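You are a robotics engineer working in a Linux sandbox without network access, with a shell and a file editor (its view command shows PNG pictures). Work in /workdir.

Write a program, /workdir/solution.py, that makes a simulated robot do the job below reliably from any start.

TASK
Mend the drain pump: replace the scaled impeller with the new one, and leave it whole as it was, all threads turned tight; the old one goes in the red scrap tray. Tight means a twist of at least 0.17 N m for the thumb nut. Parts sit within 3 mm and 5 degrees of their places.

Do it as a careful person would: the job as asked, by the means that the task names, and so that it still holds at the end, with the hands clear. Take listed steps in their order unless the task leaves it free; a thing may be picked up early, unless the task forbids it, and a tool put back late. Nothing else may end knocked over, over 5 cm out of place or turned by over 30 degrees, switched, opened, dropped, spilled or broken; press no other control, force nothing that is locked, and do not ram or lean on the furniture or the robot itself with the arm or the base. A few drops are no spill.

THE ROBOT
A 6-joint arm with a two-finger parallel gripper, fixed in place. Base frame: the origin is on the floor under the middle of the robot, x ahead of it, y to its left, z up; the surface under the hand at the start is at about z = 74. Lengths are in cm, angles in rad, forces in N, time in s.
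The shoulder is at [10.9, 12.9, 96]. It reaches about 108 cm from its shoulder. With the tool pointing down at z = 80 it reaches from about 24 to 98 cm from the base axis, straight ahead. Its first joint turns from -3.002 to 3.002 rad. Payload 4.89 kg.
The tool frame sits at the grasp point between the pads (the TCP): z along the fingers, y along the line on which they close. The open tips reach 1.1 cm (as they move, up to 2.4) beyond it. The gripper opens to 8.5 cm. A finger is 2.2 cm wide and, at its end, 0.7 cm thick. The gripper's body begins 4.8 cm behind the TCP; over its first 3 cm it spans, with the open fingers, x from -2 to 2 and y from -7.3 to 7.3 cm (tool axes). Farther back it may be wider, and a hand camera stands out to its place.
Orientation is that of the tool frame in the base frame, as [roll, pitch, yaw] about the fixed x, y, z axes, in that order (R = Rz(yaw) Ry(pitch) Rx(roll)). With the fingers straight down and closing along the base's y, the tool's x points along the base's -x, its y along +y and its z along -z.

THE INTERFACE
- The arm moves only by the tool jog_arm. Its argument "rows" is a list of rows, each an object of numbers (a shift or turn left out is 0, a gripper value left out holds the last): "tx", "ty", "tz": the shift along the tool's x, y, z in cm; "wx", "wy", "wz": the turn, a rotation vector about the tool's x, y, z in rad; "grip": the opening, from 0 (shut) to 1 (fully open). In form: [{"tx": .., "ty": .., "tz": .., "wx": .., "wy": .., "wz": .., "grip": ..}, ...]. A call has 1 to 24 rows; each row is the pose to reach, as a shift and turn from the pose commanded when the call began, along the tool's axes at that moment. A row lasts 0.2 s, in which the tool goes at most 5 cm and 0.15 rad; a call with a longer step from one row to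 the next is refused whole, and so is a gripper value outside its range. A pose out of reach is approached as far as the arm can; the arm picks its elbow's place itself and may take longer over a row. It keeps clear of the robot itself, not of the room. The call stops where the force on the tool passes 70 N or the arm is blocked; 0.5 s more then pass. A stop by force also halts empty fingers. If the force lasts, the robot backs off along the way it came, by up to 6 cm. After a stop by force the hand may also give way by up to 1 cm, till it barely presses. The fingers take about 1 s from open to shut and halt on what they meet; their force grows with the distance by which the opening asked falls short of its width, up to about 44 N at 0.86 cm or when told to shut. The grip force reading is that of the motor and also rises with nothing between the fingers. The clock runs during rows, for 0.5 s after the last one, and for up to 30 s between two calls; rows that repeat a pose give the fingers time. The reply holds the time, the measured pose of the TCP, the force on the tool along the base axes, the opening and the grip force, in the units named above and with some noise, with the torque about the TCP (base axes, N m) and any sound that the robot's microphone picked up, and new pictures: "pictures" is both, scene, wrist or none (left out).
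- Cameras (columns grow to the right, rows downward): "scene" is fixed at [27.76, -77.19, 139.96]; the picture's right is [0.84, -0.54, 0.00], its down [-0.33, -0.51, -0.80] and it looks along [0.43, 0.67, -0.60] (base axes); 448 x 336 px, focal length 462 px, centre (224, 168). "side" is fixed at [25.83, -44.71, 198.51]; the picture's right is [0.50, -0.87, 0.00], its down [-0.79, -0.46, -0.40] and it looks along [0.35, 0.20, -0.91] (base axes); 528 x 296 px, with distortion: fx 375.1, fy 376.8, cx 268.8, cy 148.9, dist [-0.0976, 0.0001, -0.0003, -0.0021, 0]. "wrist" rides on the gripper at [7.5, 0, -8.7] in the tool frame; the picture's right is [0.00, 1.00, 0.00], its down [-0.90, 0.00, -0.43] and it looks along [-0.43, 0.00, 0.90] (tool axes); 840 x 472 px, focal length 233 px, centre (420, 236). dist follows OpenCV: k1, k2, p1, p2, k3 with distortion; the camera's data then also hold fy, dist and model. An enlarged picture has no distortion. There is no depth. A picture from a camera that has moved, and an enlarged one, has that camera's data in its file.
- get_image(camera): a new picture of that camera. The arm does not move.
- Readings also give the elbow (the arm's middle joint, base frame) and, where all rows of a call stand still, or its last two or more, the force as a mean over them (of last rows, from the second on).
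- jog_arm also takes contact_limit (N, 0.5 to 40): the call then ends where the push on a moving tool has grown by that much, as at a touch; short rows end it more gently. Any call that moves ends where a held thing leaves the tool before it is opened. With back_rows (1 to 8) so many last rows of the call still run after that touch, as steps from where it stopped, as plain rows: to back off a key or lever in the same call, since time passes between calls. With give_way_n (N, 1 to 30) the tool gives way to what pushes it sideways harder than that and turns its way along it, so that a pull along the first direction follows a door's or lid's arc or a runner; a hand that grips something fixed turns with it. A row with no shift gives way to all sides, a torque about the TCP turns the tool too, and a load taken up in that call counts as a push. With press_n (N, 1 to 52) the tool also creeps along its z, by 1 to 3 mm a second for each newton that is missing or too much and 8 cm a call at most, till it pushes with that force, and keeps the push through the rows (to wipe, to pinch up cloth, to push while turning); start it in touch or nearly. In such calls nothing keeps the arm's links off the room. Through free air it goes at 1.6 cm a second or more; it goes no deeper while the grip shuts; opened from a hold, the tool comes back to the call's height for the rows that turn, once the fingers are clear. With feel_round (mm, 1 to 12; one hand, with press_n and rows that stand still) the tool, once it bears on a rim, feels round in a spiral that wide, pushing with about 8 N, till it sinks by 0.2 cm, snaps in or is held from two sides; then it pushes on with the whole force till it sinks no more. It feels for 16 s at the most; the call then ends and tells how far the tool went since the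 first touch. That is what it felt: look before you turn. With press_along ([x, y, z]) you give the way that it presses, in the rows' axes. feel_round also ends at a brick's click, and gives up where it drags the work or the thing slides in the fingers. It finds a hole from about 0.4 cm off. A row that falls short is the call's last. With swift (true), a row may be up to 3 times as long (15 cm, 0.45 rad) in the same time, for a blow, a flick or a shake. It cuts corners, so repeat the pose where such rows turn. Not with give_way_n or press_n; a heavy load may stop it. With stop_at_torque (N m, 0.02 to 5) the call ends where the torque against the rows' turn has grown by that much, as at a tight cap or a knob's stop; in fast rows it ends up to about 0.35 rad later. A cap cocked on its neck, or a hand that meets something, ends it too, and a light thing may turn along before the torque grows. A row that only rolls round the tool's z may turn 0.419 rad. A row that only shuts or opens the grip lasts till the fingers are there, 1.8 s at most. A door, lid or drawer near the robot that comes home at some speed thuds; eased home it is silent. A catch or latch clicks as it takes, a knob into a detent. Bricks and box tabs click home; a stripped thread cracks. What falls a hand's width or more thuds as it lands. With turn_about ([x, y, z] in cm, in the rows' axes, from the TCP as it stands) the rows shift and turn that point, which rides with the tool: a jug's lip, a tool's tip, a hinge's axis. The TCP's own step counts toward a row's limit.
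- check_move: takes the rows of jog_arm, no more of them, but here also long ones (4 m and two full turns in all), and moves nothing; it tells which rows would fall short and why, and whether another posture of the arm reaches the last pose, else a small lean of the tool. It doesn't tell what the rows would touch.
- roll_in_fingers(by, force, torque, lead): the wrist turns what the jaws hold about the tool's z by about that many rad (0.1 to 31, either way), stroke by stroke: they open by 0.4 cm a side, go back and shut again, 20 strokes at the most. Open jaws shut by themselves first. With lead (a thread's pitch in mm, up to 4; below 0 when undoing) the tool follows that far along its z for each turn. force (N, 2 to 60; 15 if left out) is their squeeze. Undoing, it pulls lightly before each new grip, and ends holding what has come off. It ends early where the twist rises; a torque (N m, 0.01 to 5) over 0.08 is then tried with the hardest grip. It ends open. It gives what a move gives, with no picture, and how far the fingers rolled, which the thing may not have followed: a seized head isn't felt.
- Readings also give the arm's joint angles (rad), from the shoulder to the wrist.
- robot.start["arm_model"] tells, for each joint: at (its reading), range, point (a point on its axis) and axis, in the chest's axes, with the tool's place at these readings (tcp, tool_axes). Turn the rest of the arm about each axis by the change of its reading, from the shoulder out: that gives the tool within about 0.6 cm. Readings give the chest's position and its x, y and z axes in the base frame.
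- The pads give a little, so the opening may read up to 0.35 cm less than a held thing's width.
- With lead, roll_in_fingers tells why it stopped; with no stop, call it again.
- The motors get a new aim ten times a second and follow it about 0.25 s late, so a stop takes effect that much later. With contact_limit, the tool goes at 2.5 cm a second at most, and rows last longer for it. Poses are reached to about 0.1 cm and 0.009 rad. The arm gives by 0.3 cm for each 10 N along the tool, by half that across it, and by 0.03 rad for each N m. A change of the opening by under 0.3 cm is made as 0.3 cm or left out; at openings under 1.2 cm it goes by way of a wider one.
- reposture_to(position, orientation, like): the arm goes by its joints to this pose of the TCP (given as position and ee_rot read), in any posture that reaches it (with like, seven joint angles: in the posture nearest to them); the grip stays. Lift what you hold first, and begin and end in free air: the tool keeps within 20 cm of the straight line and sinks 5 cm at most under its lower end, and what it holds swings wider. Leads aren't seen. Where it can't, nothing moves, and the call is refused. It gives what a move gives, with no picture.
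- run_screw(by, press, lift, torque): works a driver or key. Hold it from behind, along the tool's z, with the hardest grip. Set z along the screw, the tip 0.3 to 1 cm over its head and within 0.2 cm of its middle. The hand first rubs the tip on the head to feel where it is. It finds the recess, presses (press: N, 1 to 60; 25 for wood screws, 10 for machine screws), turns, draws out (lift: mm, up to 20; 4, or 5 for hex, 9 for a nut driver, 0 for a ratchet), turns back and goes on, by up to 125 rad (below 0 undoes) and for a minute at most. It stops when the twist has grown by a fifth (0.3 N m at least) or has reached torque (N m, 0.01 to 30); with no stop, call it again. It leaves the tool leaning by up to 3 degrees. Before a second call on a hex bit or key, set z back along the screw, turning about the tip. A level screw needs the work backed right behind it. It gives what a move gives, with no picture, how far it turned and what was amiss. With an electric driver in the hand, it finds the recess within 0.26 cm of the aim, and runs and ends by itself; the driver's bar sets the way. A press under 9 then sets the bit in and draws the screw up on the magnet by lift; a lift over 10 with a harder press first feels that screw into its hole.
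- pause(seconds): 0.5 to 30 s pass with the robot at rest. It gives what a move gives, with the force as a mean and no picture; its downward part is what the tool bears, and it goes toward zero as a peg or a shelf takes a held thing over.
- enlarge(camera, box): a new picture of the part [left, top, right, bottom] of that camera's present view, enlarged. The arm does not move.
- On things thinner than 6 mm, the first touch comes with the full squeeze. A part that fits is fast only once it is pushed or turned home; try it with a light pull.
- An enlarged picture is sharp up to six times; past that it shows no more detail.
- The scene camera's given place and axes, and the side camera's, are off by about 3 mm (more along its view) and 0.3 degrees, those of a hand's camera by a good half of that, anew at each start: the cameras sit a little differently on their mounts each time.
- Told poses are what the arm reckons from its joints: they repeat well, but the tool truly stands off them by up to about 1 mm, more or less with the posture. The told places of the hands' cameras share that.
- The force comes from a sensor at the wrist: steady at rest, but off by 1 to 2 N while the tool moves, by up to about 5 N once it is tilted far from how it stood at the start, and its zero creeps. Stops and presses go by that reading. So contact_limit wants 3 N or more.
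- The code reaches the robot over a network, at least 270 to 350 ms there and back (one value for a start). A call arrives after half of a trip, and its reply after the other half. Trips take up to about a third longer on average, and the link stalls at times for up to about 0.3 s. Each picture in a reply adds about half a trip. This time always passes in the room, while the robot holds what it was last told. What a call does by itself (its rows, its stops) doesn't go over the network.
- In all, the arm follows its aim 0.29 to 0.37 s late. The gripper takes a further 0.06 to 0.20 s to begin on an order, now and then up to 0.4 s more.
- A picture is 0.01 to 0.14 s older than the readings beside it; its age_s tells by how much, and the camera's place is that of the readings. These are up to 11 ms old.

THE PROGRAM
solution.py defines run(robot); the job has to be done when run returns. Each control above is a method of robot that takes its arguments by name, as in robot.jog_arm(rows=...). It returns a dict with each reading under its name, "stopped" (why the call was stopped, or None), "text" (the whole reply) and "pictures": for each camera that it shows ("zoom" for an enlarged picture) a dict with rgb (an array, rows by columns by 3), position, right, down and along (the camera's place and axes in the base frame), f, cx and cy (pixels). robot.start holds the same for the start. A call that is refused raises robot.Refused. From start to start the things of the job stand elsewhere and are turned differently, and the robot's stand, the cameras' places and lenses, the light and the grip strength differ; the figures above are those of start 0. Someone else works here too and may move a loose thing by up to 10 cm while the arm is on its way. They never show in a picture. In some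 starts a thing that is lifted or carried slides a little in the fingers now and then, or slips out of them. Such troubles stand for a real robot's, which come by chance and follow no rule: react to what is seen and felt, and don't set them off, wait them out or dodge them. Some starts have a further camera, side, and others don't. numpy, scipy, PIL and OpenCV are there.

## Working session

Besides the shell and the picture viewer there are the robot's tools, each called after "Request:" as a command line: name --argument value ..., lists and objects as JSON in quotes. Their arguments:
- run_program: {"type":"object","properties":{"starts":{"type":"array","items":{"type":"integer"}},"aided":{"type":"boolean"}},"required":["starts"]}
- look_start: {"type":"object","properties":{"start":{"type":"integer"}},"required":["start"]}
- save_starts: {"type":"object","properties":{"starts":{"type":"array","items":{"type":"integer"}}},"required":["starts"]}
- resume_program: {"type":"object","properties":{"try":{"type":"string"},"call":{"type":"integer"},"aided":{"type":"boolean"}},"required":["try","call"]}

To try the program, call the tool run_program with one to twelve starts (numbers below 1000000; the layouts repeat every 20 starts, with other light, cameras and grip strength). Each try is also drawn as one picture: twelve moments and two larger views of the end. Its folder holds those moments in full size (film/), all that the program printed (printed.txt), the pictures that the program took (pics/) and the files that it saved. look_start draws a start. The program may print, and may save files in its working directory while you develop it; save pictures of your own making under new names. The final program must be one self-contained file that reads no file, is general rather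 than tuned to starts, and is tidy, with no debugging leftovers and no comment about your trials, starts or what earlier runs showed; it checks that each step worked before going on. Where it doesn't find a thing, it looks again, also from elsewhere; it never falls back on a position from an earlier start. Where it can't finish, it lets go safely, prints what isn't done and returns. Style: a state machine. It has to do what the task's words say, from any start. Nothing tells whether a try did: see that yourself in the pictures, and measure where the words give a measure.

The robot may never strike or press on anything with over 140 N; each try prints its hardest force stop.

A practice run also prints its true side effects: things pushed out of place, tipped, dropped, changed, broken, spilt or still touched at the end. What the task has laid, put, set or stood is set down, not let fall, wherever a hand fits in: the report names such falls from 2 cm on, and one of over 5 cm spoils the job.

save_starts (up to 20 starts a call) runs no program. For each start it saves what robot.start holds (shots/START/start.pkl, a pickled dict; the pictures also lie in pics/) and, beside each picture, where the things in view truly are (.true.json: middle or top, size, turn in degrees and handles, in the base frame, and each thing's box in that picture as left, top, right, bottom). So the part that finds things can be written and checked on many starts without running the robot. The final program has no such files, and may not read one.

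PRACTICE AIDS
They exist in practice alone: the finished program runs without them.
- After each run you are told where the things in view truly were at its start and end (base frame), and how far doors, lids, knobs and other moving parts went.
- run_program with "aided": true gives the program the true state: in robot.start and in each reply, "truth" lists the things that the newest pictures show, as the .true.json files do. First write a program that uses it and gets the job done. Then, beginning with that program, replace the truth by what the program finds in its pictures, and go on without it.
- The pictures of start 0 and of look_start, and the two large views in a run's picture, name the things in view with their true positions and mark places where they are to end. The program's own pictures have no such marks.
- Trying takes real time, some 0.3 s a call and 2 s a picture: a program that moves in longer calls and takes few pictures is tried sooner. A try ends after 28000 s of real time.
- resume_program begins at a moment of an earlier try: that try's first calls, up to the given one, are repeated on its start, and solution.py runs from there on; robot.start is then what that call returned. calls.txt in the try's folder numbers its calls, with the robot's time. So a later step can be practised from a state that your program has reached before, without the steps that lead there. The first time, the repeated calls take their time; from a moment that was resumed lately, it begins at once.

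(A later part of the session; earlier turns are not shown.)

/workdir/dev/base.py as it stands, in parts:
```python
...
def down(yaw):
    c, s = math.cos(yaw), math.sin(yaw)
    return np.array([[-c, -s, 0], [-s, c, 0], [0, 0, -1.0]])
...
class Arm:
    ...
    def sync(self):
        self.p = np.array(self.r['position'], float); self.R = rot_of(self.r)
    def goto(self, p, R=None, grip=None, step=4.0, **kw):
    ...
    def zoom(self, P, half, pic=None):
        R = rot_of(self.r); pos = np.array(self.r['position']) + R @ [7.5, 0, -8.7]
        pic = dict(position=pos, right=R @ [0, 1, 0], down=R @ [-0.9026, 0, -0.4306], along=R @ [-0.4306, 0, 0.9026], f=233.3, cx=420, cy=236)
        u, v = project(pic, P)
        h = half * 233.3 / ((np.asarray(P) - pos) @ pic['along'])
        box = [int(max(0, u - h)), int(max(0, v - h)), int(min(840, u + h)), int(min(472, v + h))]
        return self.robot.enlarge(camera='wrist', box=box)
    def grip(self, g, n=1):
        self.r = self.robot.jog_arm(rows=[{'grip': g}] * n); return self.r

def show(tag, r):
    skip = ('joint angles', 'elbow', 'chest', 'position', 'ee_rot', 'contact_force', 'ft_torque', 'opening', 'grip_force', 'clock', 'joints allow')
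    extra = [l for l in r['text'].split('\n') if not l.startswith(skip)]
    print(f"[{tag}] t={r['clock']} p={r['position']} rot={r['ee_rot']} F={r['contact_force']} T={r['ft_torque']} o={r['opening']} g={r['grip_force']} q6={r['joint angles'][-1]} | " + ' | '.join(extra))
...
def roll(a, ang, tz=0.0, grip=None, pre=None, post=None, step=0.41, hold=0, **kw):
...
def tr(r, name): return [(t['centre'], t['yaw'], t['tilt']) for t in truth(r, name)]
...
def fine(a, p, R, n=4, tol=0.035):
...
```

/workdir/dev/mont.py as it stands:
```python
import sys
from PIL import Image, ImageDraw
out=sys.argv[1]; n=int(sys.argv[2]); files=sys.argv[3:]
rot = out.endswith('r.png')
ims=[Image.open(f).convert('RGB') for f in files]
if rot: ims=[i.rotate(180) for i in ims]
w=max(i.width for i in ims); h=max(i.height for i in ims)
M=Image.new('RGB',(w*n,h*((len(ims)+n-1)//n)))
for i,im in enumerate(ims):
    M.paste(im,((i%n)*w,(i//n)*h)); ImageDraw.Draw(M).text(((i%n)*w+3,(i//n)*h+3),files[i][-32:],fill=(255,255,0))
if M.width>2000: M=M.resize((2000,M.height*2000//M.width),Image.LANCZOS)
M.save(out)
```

Request:
resume_program --try "runs/008_start0" --call 210 --aided true

```text
start 0: the program ran to its end; ended at 720 s after 117 calls; force stops 0; side effects: pump housing is still touched; picture: runs/010_start0/film.png
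truly, at the start (base frame, cm): new impeller middle [74.8, -41.8, 75.2], turned 56.0 degrees; pump housing middle [66.1, -29.0, 83.0], turned -90.0 degrees; thumb nut middle [67.3, -23.8, 82.8], turned -90.0 degrees; thumb nut middle [67.3, -34.2, 82.8], turned -90.0 degrees; scrap tray top [68.3, -12.0, 74.4], turned -90.0 degrees; red scrap tray middle [68.3, -12.0, 75.5], turned -90.0 degrees; drain pump leaflet middle [93.9, -22.0, 87.3], turned -96.0 degrees
truly, at the end (base frame, cm): new impeller middle [67.3, -29.0, 81.5], turned 90.0 degrees; pump housing middle [66.1, -29.1, 83.1], turned -90.0 degrees; thumb nut middle [51.9, -20.1, 76.2], turned -28.0 degrees; thumb nut middle [52.0, -37.9, 76.2], turned 24.0 degrees; scaled impeller middle [68.3, -12.0, 75.6], turned -90.0 degrees; scrap tray top [68.3, -12.0, 74.4], turned -90.0 degrees; red scrap tray middle [68.3, -12.0, 75.5], turned -90.0 degrees; drain pump leaflet middle [93.9, -22.0, 87.3], turned -96.0 degrees; rubber diaphragm middle [65.9, -59.2, 75.1], turned 90.0 degrees; rubber diaphragm middle [70.5, -59.2, 75.1], turned 90.0 degrees; rubber diaphragm middle [61.3, -59.2, 75.1], turned 90.0 degrees; flow limiter middle [75.8, -59.2, 75.6], turned 90.0 degrees; brass hose union middle [81.0, -59.2, 77.2], turned 90.0 degrees; grey seal tray middle [70.8, -62.2, 74.7], turned -90.0 degrees; mesh strainer middle [80.3, -65.8, 75.4], turned 90.0 degrees
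  0.01] [ 0.005 -0.003 -0.001]
[0.2 0 0] t=662.2 p=[67.42, -28.99, 86.44] rot=[3.138, 0.002, -2.876] F=[-3.1, 0.9, 1.5] T=[0.0, 0.2, 0.19] o=2.99 g=43.3 q6=-0.908 | 
    [([66.2, -29.0, 83.5], -90.0, 0)]
   fine 2 [0.02 0.   0.07] [-0.006 -0.002 -0.   ]
[0 0.2 0] t=673.0 p=[67.31, -28.85, 86.47] rot=[-3.133, -0.003, -2.877] F=[1.5, -3.3, 1.8] T=[-0.27, -0.14, 0.13] o=2.99 g=43.9 q6=-0.901 | 
    [([66.1, -28.9, 83.5], -90.0, 1)]
   fine 2 [-0.04  0.02  0.01] [-0.002  0.004 -0.   ]
[-0.2 0 0] t=683.9 p=[67.23, -29.0, 86.49] rot=[-3.142, 0.01, -2.876] F=[3.7, -0.3, 1.8] T=[0.0, -0.22, 0.13] o=2.99 g=43.7 q6=-0.911 | 
    [([66.0, -29.0, 83.5], -90.0, 1)]
   fine 2 [-0.02 -0.08  0.05] [ 0.004 -0.001 -0.   ]
[0 -0.2 0] t=692.9 p=[67.34, -29.11, 87.42] rot=[3.141, 0.002, -2.88] F=[-1.7, 6.7, 12.1] T=[-0.16, 0.02, -0.03] o=2.99 g=43.8 q6=-0.904 | 
    [([66.1, -29.1, 84.5], -90.0, 0)]
   fine 2 [ 0.01  0.01 -0.01] [-0.003  0.003 -0.   ]
[0 0 0] t=703.6 p=[67.34, -29.02, 86.41] rot=[-3.14, -0.004, -2.88] F=[0.0, -0.1, 1.1] T=[-0.02, 0.01, 0.03] o=2.99 g=43.5 q6=-0.901 | 
    [([66.1, -29.0, 83.5], -90.0, 0)]
[down] t=706.8 p=[67.35, -29.01, 87.89] rot=[-3.14, -0.004, -2.88] F=[0.0, 0.3, 0.0] T=[-0.07, 0.01, 0.02] o=2.99 g=44.0 q6=-0.901 | 
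[down] t=708.2 p=[67.32, -29.0, 87.6] rot=[-3.14, -0.004, -2.88] F=[0.1, 0.2, 0.3] T=[-0.06, 0.02, 0.02] o=2.99 g=43.7 q6=-0.901 | 
[down] t=709.7 p=[67.33, -29.01, 87.3] rot=[-3.14, -0.004, -2.88] F=[-0.1, 0.1, 0.7] T=[-0.05, -0.01, 0.02] o=2.99 g=43.8 q6=-0.901 | 
[down] t=711.1 p=[67.37, -29.03, 87.01] rot=[-3.14, -0.004, -2.88] F=[-0.2, -0.2, 0.7] T=[0.01, 0.0, 0.02] o=2.99 g=44.0 q6=-0.901 | 
[down] t=712.5 p=[67.34, -29.02, 86.71] rot=[-3.14, -0.004, -2.88] F=[-0.4, -0.1, 0.4] T=[-0.02, -0.05, 0.02] o=2.99 g=43.9 q6=-0.901 | 
[down] t=714.0 p=[67.35, -29.02, 86.4] rot=[-3.14, -0.004, -2.88] F=[0.0, -0.1, 0.2] T=[-0.01, 0.02, 0.02] o=2.99 g=43.3 q6=-0.901 | 
[down] t=715.4 p=[67.33, -29.04, 86.11] rot=[-3.14, -0.004, -2.88] F=[-0.4, 0.1, 1.1] T=[-0.04, -0.05, 0.01] o=2.99 g=43.4 q6=-0.901 | 
[down] t=716.7 p=[67.36, -29.04, 85.99] rot=[3.142, -0.005, -2.88] F=[0.1, 0.8, 5.1] T=[0.01, 0.05, 0.0] o=2.99 g=43.6 q6=-0.901 | 
[down] t=718.1 p=[67.38, -29.05, 85.99] rot=[-3.14, -0.004, -2.88] F=[-1.5, 0.4, 12.8] T=[0.48, 0.18, 0.02] o=2.99 g=44.2 q6=-0.901 | 
[down] t=719.5 p=[67.38, -29.05, 85.97] rot=[-3.138, -0.002, -2.88] F=[-1.6, 1.5, 17.0] T=[-0.25, -0.22, 0.06] o=2.99 g=43.8 q6=-0.901 | 
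[([66.1, -29.1, 83.0], -90.0, 0)]
```

```bash
cd /workdir; cd runs/010*; cat printed.txt | cut -c1-140; python3 /workdir/dev/mont.py /tmp/b.png 2 $(ls pics/*zoom.png | tail -7 | head -4) $(ls pics/*zoom.png | tail -2); tail -3 calls.txt
```

```text
   fine 2 [0.01 0.02 0.03] [ 0.005  0.003 -0.002]
   fine 2 [0.02 0.06 0.01] [-0.004 -0.     0.003]
[shut] t=564.5 p=[50.01, -29.13, 80.0] rot=[-3.138, -0.001, -2.859] F=[-0.2, 0.6, 0.6] T=[-0.1, -0.01, 0.03] o=2.99 g=43.8 q6=-1.122 | mean 
[([48.8, -29.2, 77.1], -89.0, 0)]
   fine 4 [-0.02  0.08 -0.01] [ 0.005  0.004 -0.005]
[([66.0, -28.9, 85.2], -91.0, 0)]
   fine 2 [ 0.   -0.04  0.02] [-0.001 -0.002  0.004]
[0 0 0] t=584.2 p=[67.32, -28.97, 86.38] rot=[3.14, 0.001, -2.88] F=[2.0, -0.8, 1.5] T=[-0.07, -0.18, 0.14] o=2.99 g=44.0 q6=-0.904 | 
    [([66.1, -29.0, 83.4], -91.0, 0)]
   fine 2 [ 0.05 -0.05 -0.06] [ 0.005  0.003 -0.003]
[0.1 0 0] t=596.0 p=[67.39, -29.01, 86.38] rot=[3.141, -0.003, -2.881] F=[0.3, 0.8, 0.6] T=[-0.13, 0.06, 0.03] o=2.99 g=43.6 q6=-0.899 | 
    [([66.1, -29.0, 83.4], -91.0, 0)]
   fine 2 [-0.02  0.07  0.01] [-0.006 -0.004 -0.002]
[0 0.1 0] t=607.1 p=[67.32, -28.94, 86.4] rot=[-3.135, 0.0, -2.878] F=[0.4, 0.0, 0.8] T=[-0.13, -0.07, 0.06] o=2.99 g=43.8 q6=-0.901 | 
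    [([66.1, -29.0, 83.5], -91.0, 0)]
   fine 2 [0.06 0.01 0.01] [-0.006  0.     0.001]
[-0.1 0 0] t=618.2 p=[67.29, -29.02, 86.43] rot=[3.136, 0.004, -2.876] F=[1.8, 0.0, 0.5] T=[-0.03, -0.05, 0.11] o=2.99 g=43.7 q6=-0.908 | 
    [([66.1, -29.0, 83.5], -90.0, 1)]
   fine 2 [ 0.   -0.01  0.02] [ 0.005  0.001 -0.   ]
[0 -0.1 0] t=629.3 p=[67.33, -29.13, 86.41] rot=[3.136, 0.005, -2.875] F=[2.1, 2.8, 1.5] T=[0.0, -0.03, 0.12] o=2.99 g=44.0 q6=-0.911 | 
    [([66.1, -29.1, 83.5], -90.0, 1)]
   fine 2 [0.04 0.   0.  ] [-0.008 -0.002 -0.001]
[0 0 0.02] t=640.2 p=[67.33, -29.01, 86.42] rot=[-3.133, 0.002, -2.861] F=[0.0, -0.1, 0.9] T=[0.02, 0.04, 0.02] o=2.99 g=43.3 q6=-0.92 | 
    [([66.1, -29.1, 83.5], -89.0, 0)]
   fine 2 [ 0.04 -0.03 -0.02] [-0.003  0.005  0.003]
[0 0 -0.02] t=651.1 p=[67.31, -28.97, 86.45] rot=[-3.136, 0.001, -2.891] F=[3.2, -0.3, 2.0] T=[-0.07, -0.21, 0.32] o=2.99 g=43.3 q6=-0.892 |
    [([66.1, -29.0, 83.5], -91.0, 0)]
   fine 2 [-0.04  0.02  0.01] [ 0.005 -0.003 -0.001]
[0.2 0 0] t=662.2 p=[67.42, -28.99, 86.44] rot=[3.138, 0.002, -2.876] F=[-3.1, 0.9, 1.5] T=[0.0, 0.2, 0.19] o=2.99 g=43.3 q6=-0.908 | 
    [([66.2, -29.0, 83.5], -90.0, 0)]
   fine 2 [0.02 0.   0.07] [-0.006 -0.002 -0.   ]
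[0 0.2 0] t=673.0 p=[67.31, -28.85, 86.47] rot=[-3.133, -0.003, -2.877] F=[1.5, -3.3, 1.8] T=[-0.27, -0.14, 0.13] o=2.99 g=43.9 q6=-0.901 | 
    [([66.1, -28.9, 83.5], -90.0, 1)]
   fine 2 [-0.04  0.02  0.01] [-0.002  0.004 -0.   ]
[-0.2 0 0] t=683.9 p=[67.23, -29.0, 86.49] rot=[-3.142, 0.01, -2.876] F=[3.7, -0.3, 1.8] T=[0.0, -0.22, 0.13] o=2.99 g=43.7 q6=-0.911 | 
    [([66.0, -29.0, 83.5], -90.0, 1)]
   fine 2 [-0.02 -0.08  0.05] [ 0.004 -0.001 -0.   ]
[0 -0.2 0] t=692.9 p=[67.34, -29.11, 87.42] rot=[3.141, 0.002, -2.88] F=[-1.7, 6.7, 12.1] T=[-0.16, 0.02, -0.03] o=2.99 g=43.8 q6=-0.904 | 
    [([66.1, -29.1, 84.5], -90.0, 0)]
   fine 2 [ 0.01  0.01 -0.01] [-0.003  0.003 -0.   ]
[0 0 0] t=703.6 p=[67.34, -29.02, 86.41] rot=[-3.14, -0.004, -2.88] F=[0.0, -0.1, 1.1] T=[-0.02, 0.01, 0.03] o=2.99 g=43.5 q6=-0.901 | 
    [([66.1, -29.0, 83.5], -90.0, 0)]
[down] t=706.8 p=[67.35, -29.01, 87.89] rot=[-3.14, -0.004, -2.88] F=[0.0, 0.3, 0.0] T=[-0.07, 0.01, 0.02] o=2.99 g=44.0 q6=-0.901 | 
[down] t=708.2 p=[67.32, -29.0, 87.6] rot=[-3.14, -0.004, -2.88] F=[0.1, 0.2, 0.3] T=[-0.06, 0.02, 0.02] o=2.99 g=43.7 q6=-0.901 | 
[down] t=709.7 p=[67.33, -29.01, 87.3] rot=[-3.14, -0.004, -2.88] F=[-0.1, 0.1, 0.7] T=[-0.05, -0.01, 0.02] o=2.99 g=43.8 q6=-0.901 | 
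[down] t=711.1 p=[67.37, -29.03, 87.01] rot=[-3.14, -0.004, -2.88] F=[-0.2, -0.2, 0.7] T=[0.01, 0.0, 0.02] o=2.99 g=44.0 q6=-0.901 | 
[down] t=712.5 p=[67.34, -29.02, 86.71] rot=[-3.14, -0.004, -2.88] F=[-0.4, -0.1, 0.4] T=[-0.02, -0.05, 0.02] o=2.99 g=43.9 q6=-0.901 | 
[down] t=714.0 p=[67.35, -29.02, 86.4] rot=[-3.14, -0.004, -2.88] F=[0.0, -0.1, 0.2] T=[-0.01, 0.02, 0.02] o=2.99 g=43.3 q6=-0.901 | 
[down] t=715.4 p=[67.33, -29.04, 86.11] rot=[-3.14, -0.004, -2.88] F=[-0.4, 0.1, 1.1] T=[-0.04, -0.05, 0.01] o=2.99 g=43.4 q6=-0.901 | 
[down] t=716.7 p=[67.36, -29.04, 85.99] rot=[3.142, -0.005, -2.88] F=[0.1, 0.8, 5.1] T=[0.01, 0.05, 0.0] o=2.99 g=43.6 q6=-0.901 | 
[down] t=718.1 p=[67.38, -29.05, 85.99] rot=[-3.14, -0.004, -2.88] F=[-1.5, 0.4, 12.8] T=[0.48, 0.18, 0.02] o=2.99 g=44.2 q6=-0.901 | 
[down] t=719.5 p=[67.38, -29.05, 85.97] rot=[-3.138, -0.002, -2.88] F=[-1.6, 1.5, 17.0] T=[-0.25, -0.22, 0.06] o=2.99 g=43.8 q6=-0.901 | 
[([66.1, -29.1, 83.0], -90.0, 0)]
325 718.1 s jog_arm
326 719.5 s jog_arm
327 720.0 s enlarge
```

View /tmp/b.png

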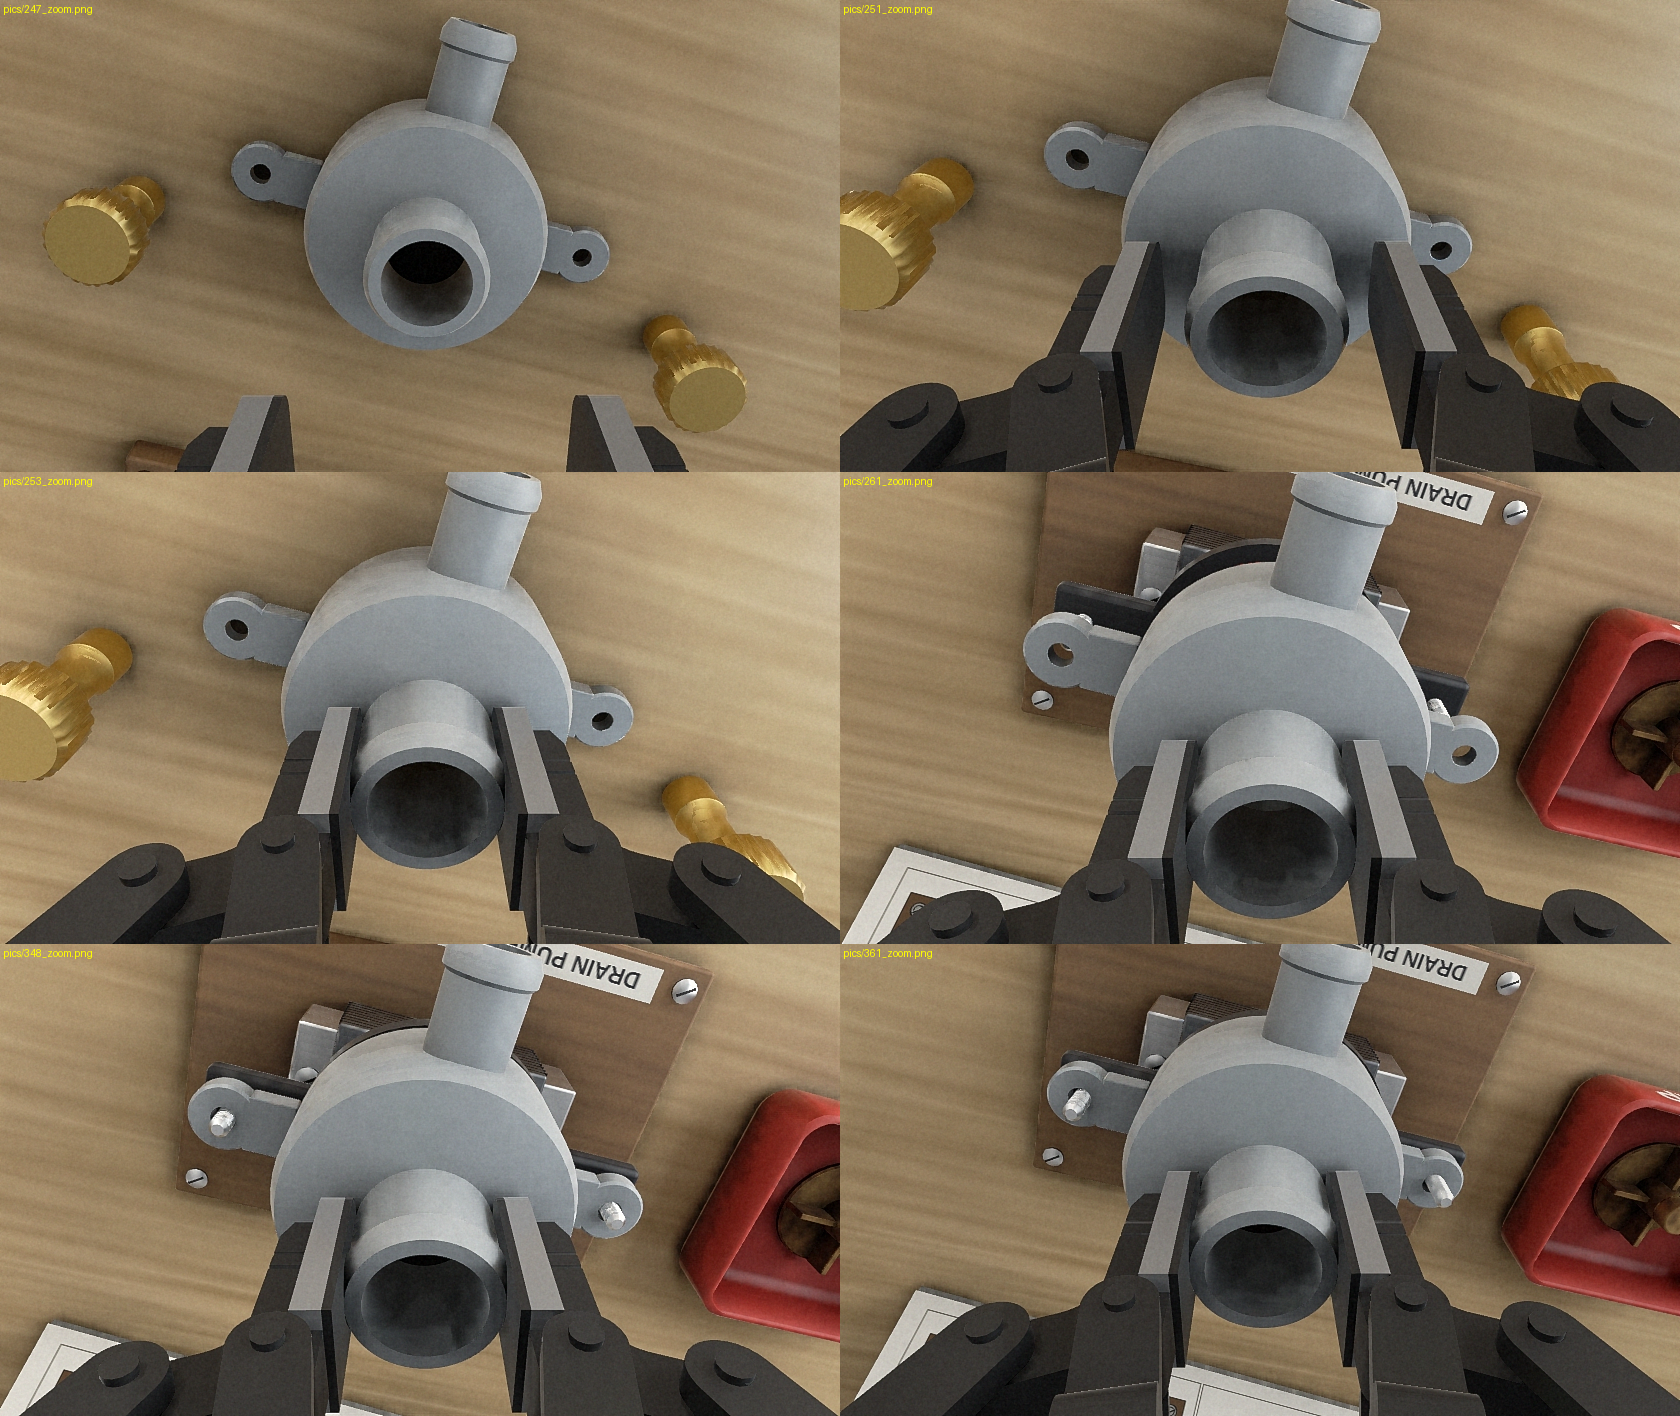

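```bash
cd /workdir; cat dev/base.py > solution.py; cat >> solution.py <<'EOF'

def run(robot):
    a = Arm(robot)
    a.goto(a.p + [0, 0, 0.5]); a.grip(0.5)
    a.goto(a.p + [0, 0, 5]); a.sync()
    P = np.array([51.92, -20.06, 78.4])
    N = np.array([67.3, -23.8, 85.0])
    fine(a, P + [0, 0, 12], down(0), n=2); a.grip(0.42)
    fine(a, P + [0, 0, 5], down(0), n=2); a.zoom(P, 3)
    fine(a, P + [0, 0, 1.1], down(0), n=3); a.zoom(P, 3)
    show('shut', a.grip(0))
    a.goto(P + [0, 0, 12]); a.goto(N + [0, 0, 5.4])
    fine(a, N + [0, 0, 2.7], down(0)); r = a.zoom(N - [0, 0, 1], 3); print(tr(r, 'thumb nut'))
    for dx, dy in ((0, 0), (0.1, 0), (0, 0.1), (-0.1, 0), (0, -0.1), (0.2, 0), (0, 0.2), (-0.2, 0), (0, -0.2), (0.3, 0), (0, 0)):
        fine(a, N + [dx, dy, 2.7], down(0), n=2)
        for k in range(4):
            a.goto(a.p - [0, 0, 0.35], step=0.15)
            if a.r['contact_force'][2] > 5: break
        show(f'{dx} {dy}', a.r)
        print('   ', tr(a.r, 'thumb nut'))
    a.zoom(N - [0, 0, 1], 3)
    show('open', a.grip(0.4)); r = a.zoom(N - [0, 0, 1], 3); print(tr(r, 'thumb nut'))
    a.sync(); z0 = a.p[2]
    show('wind', roll(a, -2.6 - a.r['joint angles'][-1]))
    for i in range(12):
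        show('shut', a.grip(0))
        show('press', a.goto(a.p - [0, 0, 0.15]))
        show('do', roll(a, 5.2, stop_at_torque=0.1)); print('   ', tr(a.r, 'thumb nut'))
        if a.r['stopped']: break
        a.goto(a.p + [0, 0, 0.15 - 0.066])
        show('back', roll(a, -5.2, pre=0.40))
    show('pause', robot.pause(seconds=1))
    r = a.zoom(N - [0, 0, 1], 3); print(tr(r, 'thumb nut'))
EOF
```

```text
(no output)
```

Request:
resume_program --try "runs/010_start0" --call 326 --aided true

```text
start 0: the program ran to its end; ended at 930 s after 120 calls; force stops 0; side effects: pump housing is still touched; pump nut is still touched; picture: runs/011_start0/film.png
truly, at the start (base frame, cm): new impeller middle [74.8, -41.8, 75.2], turned 56.0 degrees; pump housing middle [66.1, -29.0, 83.0], turned -90.0 degrees; thumb nut middle [67.3, -23.8, 82.8], turned -90.0 degrees; thumb nut middle [67.3, -34.2, 82.8], turned -90.0 degrees; scrap tray top [68.3, -12.0, 74.4], turned -90.0 degrees; red scrap tray middle [68.3, -12.0, 75.5], turned -90.0 degrees; drain pump leaflet middle [93.9, -22.0, 87.3], turned -96.0 degrees
truly, at the end (base frame, cm): new impeller middle [67.3, -29.0, 81.5], turned 90.0 degrees; pump housing middle [66.1, -29.0, 83.0], turned -90.0 degrees; thumb nut middle [67.3, -23.8, 82.8], turned -11.0 degrees; thumb nut middle [52.0, -37.9, 76.2], turned 24.0 degrees; scaled impeller middle [68.3, -12.0, 75.6], turned -90.0 degrees; scrap tray top [68.3, -12.0, 74.4], turned -90.0 degrees; red scrap tray middle [68.3, -12.0, 75.5], turned -90.0 degrees; drain pump leaflet middle [93.9, -22.0, 87.3], turned -96.0 degrees; rubber diaphragm middle [65.9, -59.2, 75.1], turned 90.0 degrees; rubber diaphragm middle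 [70.5, -59.2, 75.1], turned 90.0 degrees; rubber diaphragm middle [61.3, -59.2, 75.1], turned 90.0 degrees; flow limiter middle [75.8, -59.2, 75.6], turned 90.0 degrees; brass hose union middle [81.0, -59.2, 77.2], turned 90.0 degrees; grey seal tray middle [70.8, -62.2, 74.7], turned -90.0 degrees
4.4] T=[-0.02, 0.04, 0.05] o=2.48 g=43.7 q6=-2.595 | 
[do] t=892.9 p=[67.29, -23.8, 85.93] rot=[3.14, 0.003, -0.037] F=[0.3, 0.5, 3.6] T=[-0.08, 0.01, 0.05] o=2.48 g=43.6 q6=2.604 | 
    [([67.3, -23.8, 82.9], -78.0, 0), ([52.0, -37.9, 76.2], 24.0, 0)]
[back] t=898.2 p=[67.29, -23.8, 85.94] rot=[3.14, -0.002, -1.12] F=[0.0, 0.1, 0.6] T=[-0.06, 0.01, 0.02] o=3.43 g=0.0 q6=-2.595 | 
[shut] t=899.9 p=[67.29, -23.79, 85.96] rot=[3.14, -0.003, -1.122] F=[-0.2, -0.1, 0.2] T=[-0.04, 0.01, 0.03] o=2.48 g=44.2 q6=-2.594 | mean force: [-0.25, -0.04, 0.44]
[press] t=901.1 p=[67.29, -23.79, 85.95] rot=[3.141, -0.003, -1.122] F=[-0.8, 0.5, 4.9] T=[-0.01, 0.04, 0.04] o=2.48 g=43.9 q6=-2.594 | 
[do] t=904.7 p=[67.29, -23.81, 85.88] rot=[-3.14, 0.002, -0.042] F=[-0.1, 0.1, 3.2] T=[-0.08, 0.02, 0.05] o=2.48 g=44.1 q6=2.606 | 
    [([67.3, -23.8, 82.9], -16.0, 0), ([52.0, -37.9, 76.2], 24.0, 0)]
[back] t=910.2 p=[67.28, -23.81, 85.88] rot=[-3.142, 0.002, -1.12] F=[-0.2, 0.1, 0.1] T=[-0.05, -0.02, 0.02] o=3.43 g=0.0 q6=-2.597 | 
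[shut] t=912.1 p=[67.3, -23.8, 85.89] rot=[-3.142, 0.004, -1.122] F=[0.5, 0.3, 0.5] T=[-0.02, -0.01, 0.01] o=2.48 g=43.7 q6=-2.595 | mean force: [0.24, 0.13, 0.42]
[press] t=913.3 p=[67.3, -23.8, 85.89] rot=[-3.142, 0.004, -1.122] F=[-0.5, 0.5, 4.5] T=[0.01, 0.03, 0.02] o=2.48 g=43.8 q6=-2.595 | 
[do] t=917.4 p=[67.29, -23.79, 85.85] rot=[-3.141, -0.002, -0.04] F=[0.0, 0.0, 3.2] T=[-0.04, 0.03, 0.06] o=2.48 g=43.8 q6=2.606 | 
    [([67.3, -23.8, 82.8], 47.0, 0), ([52.0, -37.9, 76.2], 24.0, 0)]
[back] t=922.9 p=[67.28, -23.8, 85.85] rot=[-3.141, 0.002, -1.122] F=[-0.4, 0.2, -0.1] T=[-0.08, -0.03, 0.03] o=3.43 g=0.1 q6=-2.595 | 
[shut] t=924.5 p=[67.29, -23.79, 85.86] rot=[-3.141, 0.001, -1.124] F=[0.3, 0.8, 0.2] T=[-0.12, -0.04, 0.02] o=2.48 g=43.5 q6=-2.594 | mean force: [0.12, 0.44, 0.04]
[press] t=925.8 p=[67.29, -23.79, 85.85] rot=[-3.14, 0.001, -1.124] F=[-1.0, 0.9, 4.4] T=[-0.05, -0.03, 0.01] o=2.48 g=43.9 q6=-2.594 | 
[do] t=927.6 p=[67.28, -23.81, 85.76] rot=[-3.136, -0.002, -2.433] F=[0.6, 0.7, -0.3] T=[-0.12, 0.1, 0.11] o=2.48 g=43.5 q6=-1.283 | stopped in row 5: the torque grew by the amount asked; the commanded pose is now the measured one
    [([67.3, -23.8, 82.8], -15.0, 0), ([52.0, -37.9, 76.2], 24.0, 0)]
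[pause] t=929.6 p=[67.28, -23.81, 85.76] rot=[-3.137, -0.002, -2.344] F=[-0.1, 0.0, 0.4] T=[-0.18, 0.14, 0.03] o=2.48 g=43.3 q6=-1.372 | mean force: [-0.45, 0.27, 0.13]
[([67.3, -23.8, 82.8], -11.0, 0), ([52.0, -37.9, 76.2], 24.0, 0)]
```

```bash
cd /workdir; cd runs/011*; cat printed.txt | cut -c1-170; python3 /workdir/dev/mont.py /tmp/b.png 2 $(ls pics/*zoom.png | tail -6); tail -3 calls.txt
```

```text
   fine 2 [-0.03  0.   -0.01] [0.002 0.    0.002]
   fine 2 [ 0.05 -0.06  0.05] [0.002 0.    0.002]
   fine 1 [-0.03  0.   -0.03] [0.002 0.    0.002]
[shut] t=735.4 p=[51.89, -20.05, 79.5] rot=[3.14, 0.0, -3.14] F=[0.3, 0.3, 1.5] T=[-0.03, 0.07, 0.03] o=2.48 g=44.2 q6=-0.684 | mean force: [0.22, 0.42, 1.16]
   fine 1 [0.   0.01 0.03] [0.002 0.    0.002]
[([67.3, -23.8, 84.4], -28.0, 0), ([52.0, -37.9, 76.2], 24.0, 0)]
   fine 1 [0.   0.01 0.04] [0.002 0.    0.002]
[0 0] t=748.2 p=[67.26, -23.81, 86.63] rot=[3.14, 0.0, -3.14] F=[-1.9, 0.5, 7.5] T=[0.05, 0.08, 0.02] o=2.48 g=43.8 q6=-0.578 | 
    [([67.3, -23.8, 83.3], -28.0, 0), ([52.0, -37.9, 76.2], 24.0, 0)]
   fine 2 [ 0.04  0.03 -0.05] [-0.006  0.002  0.004]
[0.1 0] t=757.3 p=[67.31, -23.8, 86.63] rot=[-3.138, -0.005, -3.138] F=[-5.0, 2.4, 7.8] T=[0.05, 0.11, 0.01] o=2.48 g=43.2 q6=-0.576 | 
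    [([67.3, -23.8, 83.3], -28.0, 0), ([52.0, -37.9, 76.2], 24.0, 0)]
   fine 2 [-0.02  0.04 -0.03] [-0.    -0.007  0.004]
[0 0.1] t=766.4 p=[67.26, -23.79, 86.67] rot=[-3.138, 0.007, -3.138] F=[-0.7, -3.0, 9.0] T=[-0.07, 0.08, 0.02] o=2.48 g=43.7 q6=-0.579 | 
    [([67.3, -23.8, 83.3], -28.0, 0), ([52.0, -37.9, 76.2], 24.0, 0)]
   fine 2 [ 0.05 -0.06  0.  ] [0.002 0.    0.004]
[-0.1 0] t=775.5 p=[67.29, -23.8, 86.68] rot=[3.14, -0.001, 3.136] F=[-2.0, 1.5, 9.5] T=[0.17, -0.06, 0.03] o=2.48 g=43.5 q6=-0.571 | 
    [([67.3, -23.8, 83.3], -28.0, 0), ([52.0, -37.9, 76.2], 24.0, 0)]
   fine 2 [ 0.06  0.01 -0.04] [-0.004  0.003 -0.006]
[0 -0.1] t=784.4 p=[67.28, -23.81, 86.74] rot=[-3.14, -0.003, 3.136] F=[-4.9, 3.6, 9.9] T=[0.06, 0.07, 0.02] o=2.48 g=43.6 q6=-0.569 | 
    [([67.3, -23.8, 83.3], -28.0, 0), ([52.0, -37.9, 76.2], 24.0, 0)]
   fine 1 [0.01 0.   0.01] [ 0.003 -0.002  0.002]
[0.2 0] t=792.1 p=[67.33, -23.8, 86.72] rot=[-3.142, -0.002, -3.14] F=[-6.4, 0.6, 11.0] T=[0.04, 0.17, 0.01] o=2.48 g=43.8 q6=-0.576 | 
    [([67.3, -23.8, 83.3], -28.0, 0), ([52.0, -37.9, 76.2], 24.0, 0)]
   fine 2 [-0.05  0.03 -0.12] [ 0.    -0.002  0.002]
[0 0.2] t=801.1 p=[67.32, -23.77, 86.76] rot=[-3.135, -0.003, -3.14] F=[-2.7, -4.3, 11.2] T=[-0.17, 0.03, 0.03] o=2.48 g=43.9 q6=-0.574 | 
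    [([67.3, -23.8, 83.3], -28.0, 0), ([52.0, -37.9, 76.2], 24.0, 0)]
   fine 2 [ 0.    0.02 -0.05] [0.002 0.003 0.002]
[-0.2 0] t=810.2 p=[67.26, -23.81, 86.84] rot=[3.142, 0.0, -3.14] F=[2.4, 1.6, 11.1] T=[0.06, -0.02, 0.01] o=2.48 g=43.9 q6=-0.578 | 
    [([67.3, -23.8, 83.3], -28.0, 0), ([52.0, -37.9, 76.2], 24.0, 0)]
   fine 2 [ 0.07 -0.02 -0.03] [-0.001 -0.     0.002]
[0 -0.2] t=816.0 p=[67.32, -23.95, 87.23] rot=[3.136, 0.002, -3.14] F=[0.1, 2.3, 5.1] T=[0.13, 0.02, 0.03] o=2.48 g=43.9 q6=-0.581 | 
    [([67.4, -23.9, 83.7], -28.0, 0), ([52.0, -37.9, 76.2], 24.0, 0)]
   fine 2 [ 0.01 -0.01  0.  ] [0.    0.    0.002]
[0.3 0] t=821.6 p=[67.63, -23.8, 87.36] rot=[-3.142, 0.0, -3.14] F=[-1.1, 0.7, 7.1] T=[0.02, 0.07, 0.01] o=2.48 g=43.7 q6=-0.574 | 
    [([67.7, -23.8, 83.8], -28.0, 0), ([52.0, -37.9, 76.2], 24.0, 0)]
   fine 2 [ 0.   -0.02  0.04] [0.    0.    0.002]
[0 0] t=830.4 p=[67.25, -23.81, 86.85] rot=[-3.142, 0.0, -3.14] F=[-2.8, 1.6, 11.1] T=[0.04, 0.06, 0.02] o=2.48 g=43.5 q6=-0.578 | 
    [([67.3, -23.8, 83.3], -28.0, 0), ([52.0, -37.9, 76.2], 24.0, 0)]
[open] t=832.9 p=[67.24, -23.8, 86.85] rot=[-3.142, 0.001, -3.14] F=[-0.3, -0.1, 0.3] T=[-0.02, -0.04, 0.03] o=3.37 g=0.1 q6=-0.578 | mean force: [-0.33, 0.08, 0.4]
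[([67.3, -23.8, 83.3], -28.0, 0), ([52.0, -37.9, 76.2], 24.0, 0)]
[wind] t=835.4 p=[67.28, -23.82, 86.36] rot=[3.14, 0.002, -1.12] F=[-0.1, -0.5, 0.3] T=[0.04, 0.0, 0.01] o=3.37 g=0.1 q6=-2.599 | 
[shut] t=837.2 p=[67.31, -23.81, 86.36] rot=[3.14, 0.002, -1.12] F=[-0.4, 0.0, 0.8] T=[0.0, -0.08, 0.03] o=2.48 g=43.7 q6=-2.597 | mean force: [-0.1, -0.12, 0.7]
[press] t=838.4 p=[67.31, -23.81, 86.36] rot=[3.14, 0.002, -1.12] F=[-1.4, 0.1, 5.0] T=[0.05, -0.06, 0.02] o=2.48 g=43.5 q6=-2.597 | 
[do] t=842.7 p=[67.29, -23.79, 86.28] rot=[3.14, 0.002, -0.042] F=[-0.6, -0.2, 3.2] T=[0.01, -0.11, 0.04] o=2.48 g=43.8 q6=2.609 | 
    [([67.3, -23.8, 83.2], 34.0, 0), ([52.0, -37.9, 76.2], 24.0, 0)]
[back] t=848.2 p=[67.28, -23.78, 86.27] rot=[-3.14, 0.0, -1.12] F=[-0.5, 0.3, 0.2] T=[-0.05, -0.03, 0.03] o=3.43 g=0.0 q6=-2.597 | 
[shut] t=850.0 p=[67.27, -23.79, 86.27] rot=[-3.14, 0.0, -1.122] F=[-0.4, 0.5, 0.3] T=[-0.11, -0.03, 0.04] o=2.45 g=43.9 q6=-2.595 | mean force: [-0.52, 0.48, 0.55]
[press] t=851.2 p=[67.27, -23.79, 86.27] rot=[-3.14, 0.0, -1.122] F=[-0.5, 0.6, 2.7] T=[-0.08, -0.01, 0.04] o=2.45 g=43.6 q6=-2.595 | 
[do] t=855.6 p=[67.27, -23.81, 86.19] rot=[-3.138, 0.0, -0.04] F=[-0.1, 0.0, 3.3] T=[-0.03, 0.01, 0.05] o=2.45 g=44.2 q6=2.606 | 
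    [([67.3, -23.8, 83.1], 97.0, 0), ([52.0, -37.9, 76.2], 24.0, 0)]
[back] t=861.0 p=[67.25, -23.81, 86.18] rot=[3.14, 0.002, -1.12] F=[0.2, -0.1, 0.2] T=[-0.02, 0.04, 0.02] o=3.43 g=0.1 q6=-2.597 | 
[shut] t=862.8 p=[67.27, -23.8, 86.2] rot=[-3.141, 0.002, -1.122] F=[1.6, 0.3, 0.8] T=[-0.01, 0.08, 0.02] o=2.48 g=44.0 q6=-2.595 | mean force: [0.71, 0.28, 0.55]
[press] t=864.0 p=[67.27, -23.8, 86.2] rot=[-3.141, 0.002, -1.122] F=[-0.2, 0.8, 5.0] T=[0.0, 0.05, 0.02] o=2.48 g=44.3 q6=-2.595 | 
[do] t=868.3 p=[67.28, -23.79, 86.14] rot=[-3.142, 0.002, -0.04] F=[0.6, 0.9, 3.1] T=[-0.13, 0.09, 0.05] o=2.48 g=43.2 q6=2.608 | 
    [([67.3, -23.8, 83.1], 159.0, 0), ([52.0, -37.9, 76.2], 24.0, 0)]
[back] t=873.8 p=[67.27, -23.79, 86.14] rot=[-3.141, 0.002, -1.121] F=[0.0, 0.6, 0.4] T=[-0.11, 0.02, 0.04] o=3.43 g=0.1 q6=-2.597 | 
[shut] t=875.6 p=[67.28, -23.79, 86.15] rot=[-3.141, 0.002, -1.122] F=[0.6, 0.3, 0.6] T=[-0.06, 0.02, 0.06] o=2.48 g=44.4 q6=-2.595 | mean force: [0.38, 0.48, 0.63]
[press] t=876.8 p=[67.28, -23.79, 86.15] rot=[-3.141, 0.002, -1.122] F=[0.0, 0.8, 4.7] T=[-0.03, 0.12, 0.06] o=2.48 g=43.9 q6=-2.595 | 
[do] t=880.4 p=[67.28, -23.8, 86.09] rot=[-3.141, 0.002, -0.044] F=[0.2, 0.8, 3.7] T=[-0.1, 0.06, 0.04] o=2.48 g=44.1 q6=2.611 | 
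    [([67.3, -23.8, 83.0], -140.0, 0), ([52.0, -37.9, 76.2], 24.0, 0)]
[back] t=885.6 p=[67.28, -23.81, 86.04] rot=[-3.14, 0.0, -1.122] F=[0.2, 0.4, 0.0] T=[-0.09, 0.05, 0.03] o=3.43 g=0.2 q6=-2.597 | 
[shut] t=887.2 p=[67.3, -23.81, 86.05] rot=[-3.138, 0.0, -1.122] F=[0.8, 0.3, 0.2] T=[-0.04, 0.02, 0.04] o=2.48 g=43.9 q6=-2.595 | mean force: [0.6, 0.33, 0.16]
[press] t=888.5 p=[67.3, -23.81, 86.03] rot=[-3.138, 0.0, -1.122] F=[-0.5, 0.7, 4.4] T=[-0.02, 0.04, 0.05] o=2.48 g=43.7 q6=-2.595 | 
[do] t=892.9 p=[67.29, -23.8, 85.93] rot=[3.14, 0.003, -0.037] F=[0.3, 0.5, 3.6] T=[-0.08, 0.01, 0.05] o=2.48 g=43.6 q6=2.604 | 
    [([67.3, -23.8, 82.9], -78.0, 0), ([52.0, -37.9, 76.2], 24.0, 0)]
[back] t=898.2 p=[67.29, -23.8, 85.94] rot=[3.14, -0.002, -1.12] F=[0.0, 0.1, 0.6] T=[-0.06, 0.01, 0.02] o=3.43 g=0.0 q6=-2.595 | 
[shut] t=899.9 p=[67.29, -23.79, 85.96] rot=[3.14, -0.003, -1.122] F=[-0.2, -0.1, 0.2] T=[-0.04, 0.01, 0.03] o=2.48 g=44.2 q6=-2.594 | mean force: [-0.25, -0.04, 0.44]
[press] t=901.1 p=[67.29, -23.79, 85.95] rot=[3.141, -0.003, -1.122] F=[-0.8, 0.5, 4.9] T=[-0.01, 0.04, 0.04] o=2.48 g=43.9 q6=-2.594 | 
[do] t=904.7 p=[67.29, -23.81, 85.88] rot=[-3.14, 0.002, -0.042] F=[-0.1, 0.1, 3.2] T=[-0.08, 0.02, 0.05] o=2.48 g=44.1 q6=2.606 | 
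    [([67.3, -23.8, 82.9], -16.0, 0), ([52.0, -37.9, 76.2], 24.0, 0)]
[back] t=910.2 p=[67.28, -23.81, 85.88] rot=[-3.142, 0.002, -1.12] F=[-0.2, 0.1, 0.1] T=[-0.05, -0.02, 0.02] o=3.43 g=0.0 q6=-2.597 | 
[shut] t=912.1 p=[67.3, -23.8, 85.89] rot=[-3.142, 0.004, -1.122] F=[0.5, 0.3, 0.5] T=[-0.02, -0.01, 0.01] o=2.48 g=43.7 q6=-2.595 | mean force: [0.24, 0.13, 0.42]
[press] t=913.3 p=[67.3, -23.8, 85.89] rot=[-3.142, 0.004, -1.122] F=[-0.5, 0.5, 4.5] T=[0.01, 0.03, 0.02] o=2.48 g=43.8 q6=-2.595 | 
[do] t=917.4 p=[67.29, -23.79, 85.85] rot=[-3.141, -0.002, -0.04] F=[0.0, 0.0, 3.2] T=[-0.04, 0.03, 0.06] o=2.48 g=43.8 q6=2.606 | 
    [([67.3, -23.8, 82.8], 47.0, 0), ([52.0, -37.9, 76.2], 24.0, 0)]
[back] t=922.9 p=[67.28, -23.8, 85.85] rot=[-3.141, 0.002, -1.122] F=[-0.4, 0.2, -0.1] T=[-0.08, -0.03, 0.03] o=3.43 g=0.1 q6=-2.595 | 
[shut] t=924.5 p=[67.29, -23.79, 85.86] rot=[-3.141, 0.001, -1.124] F=[0.3, 0.8, 0.2] T=[-0.12, -0.04, 0.02] o=2.48 g=43.5 q6=-2.594 | mean force: [0.12, 0.44, 0.04]
[press] t=925.8 p=[67.29, -23.79, 85.85] rot=[-3.14, 0.001, -1.124] F=[-1.0, 0.9, 4.4] T=[-0.05, -0.03, 0.01] o=2.48 g=43.9 q6=-2.594 | 
[do] t=927.6 p=[67.28, -23.81, 85.76] rot=[-3.136, -0.002, -2.433] F=[0.6, 0.7, -0.3] T=[-0.12, 0.1, 0.11] o=2.48 g=43.5 q6=-1.283 | stopped in row 5: the torque grew by 
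    [([67.3, -23.8, 82.8], -15.0, 0), ([52.0, -37.9, 76.2], 24.0, 0)]
[pause] t=929.6 p=[67.28, -23.81, 85.76] rot=[-3.137, -0.002, -2.344] F=[-0.1, 0.0, 0.4] T=[-0.18, 0.14, 0.03] o=2.48 g=43.3 q6=-1.372 | mean force: [-0.45, 0.27, 0.13]
[([67.3, -23.8, 82.8], -11.0, 0), ([52.0, -37.9, 76.2], 24.0, 0)]
444 927.6 s jog_arm
445 929.6 s pause
446 929.9 s enlarge
```

View /tmp/b.png

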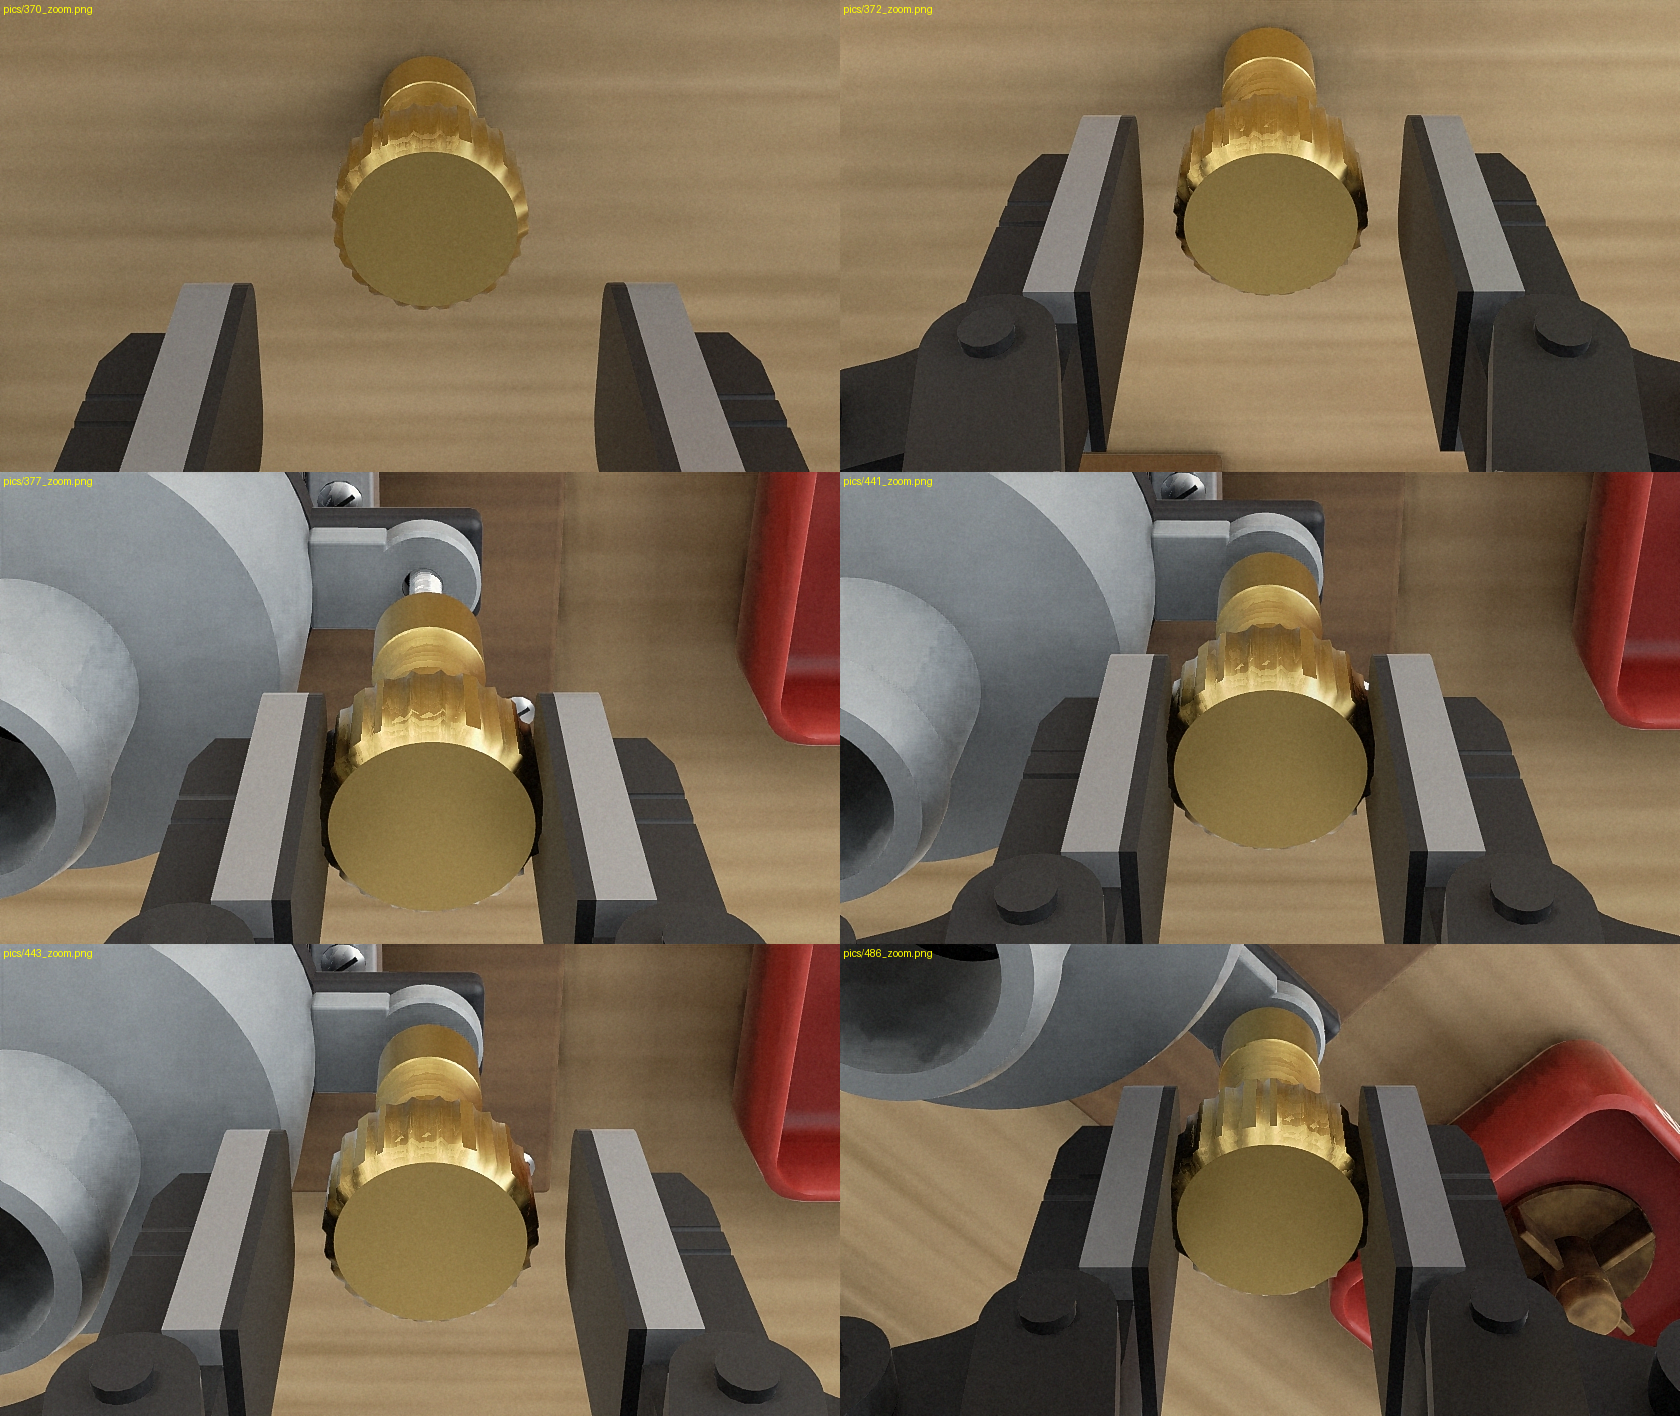

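```bash
cd /workdir; cat dev/base.py > solution.py; cat >> solution.py <<'EOF'

def run(robot):
    a = Arm(robot)
    a.grip(0.4); a.sync()
    a.goto([67.3, -23.8, 86.3]); show('up', a.r)
    show('zero', robot.pause(seconds=1))
    show('shut', a.grip(0))
    for i in range(60):
        r = roll(a, 0.04, hold=2)
        print(i, r['joint angles'][-1], r['ft_torque'], r['contact_force'], r['opening'], tr(r, 'thumb nut')[0], [l for l in r['text'].split('\n') if 'sound' in l or 'crack' in l or 'torque' in l])
    print(r['text'])
EOF
```

```text
(no output)
```

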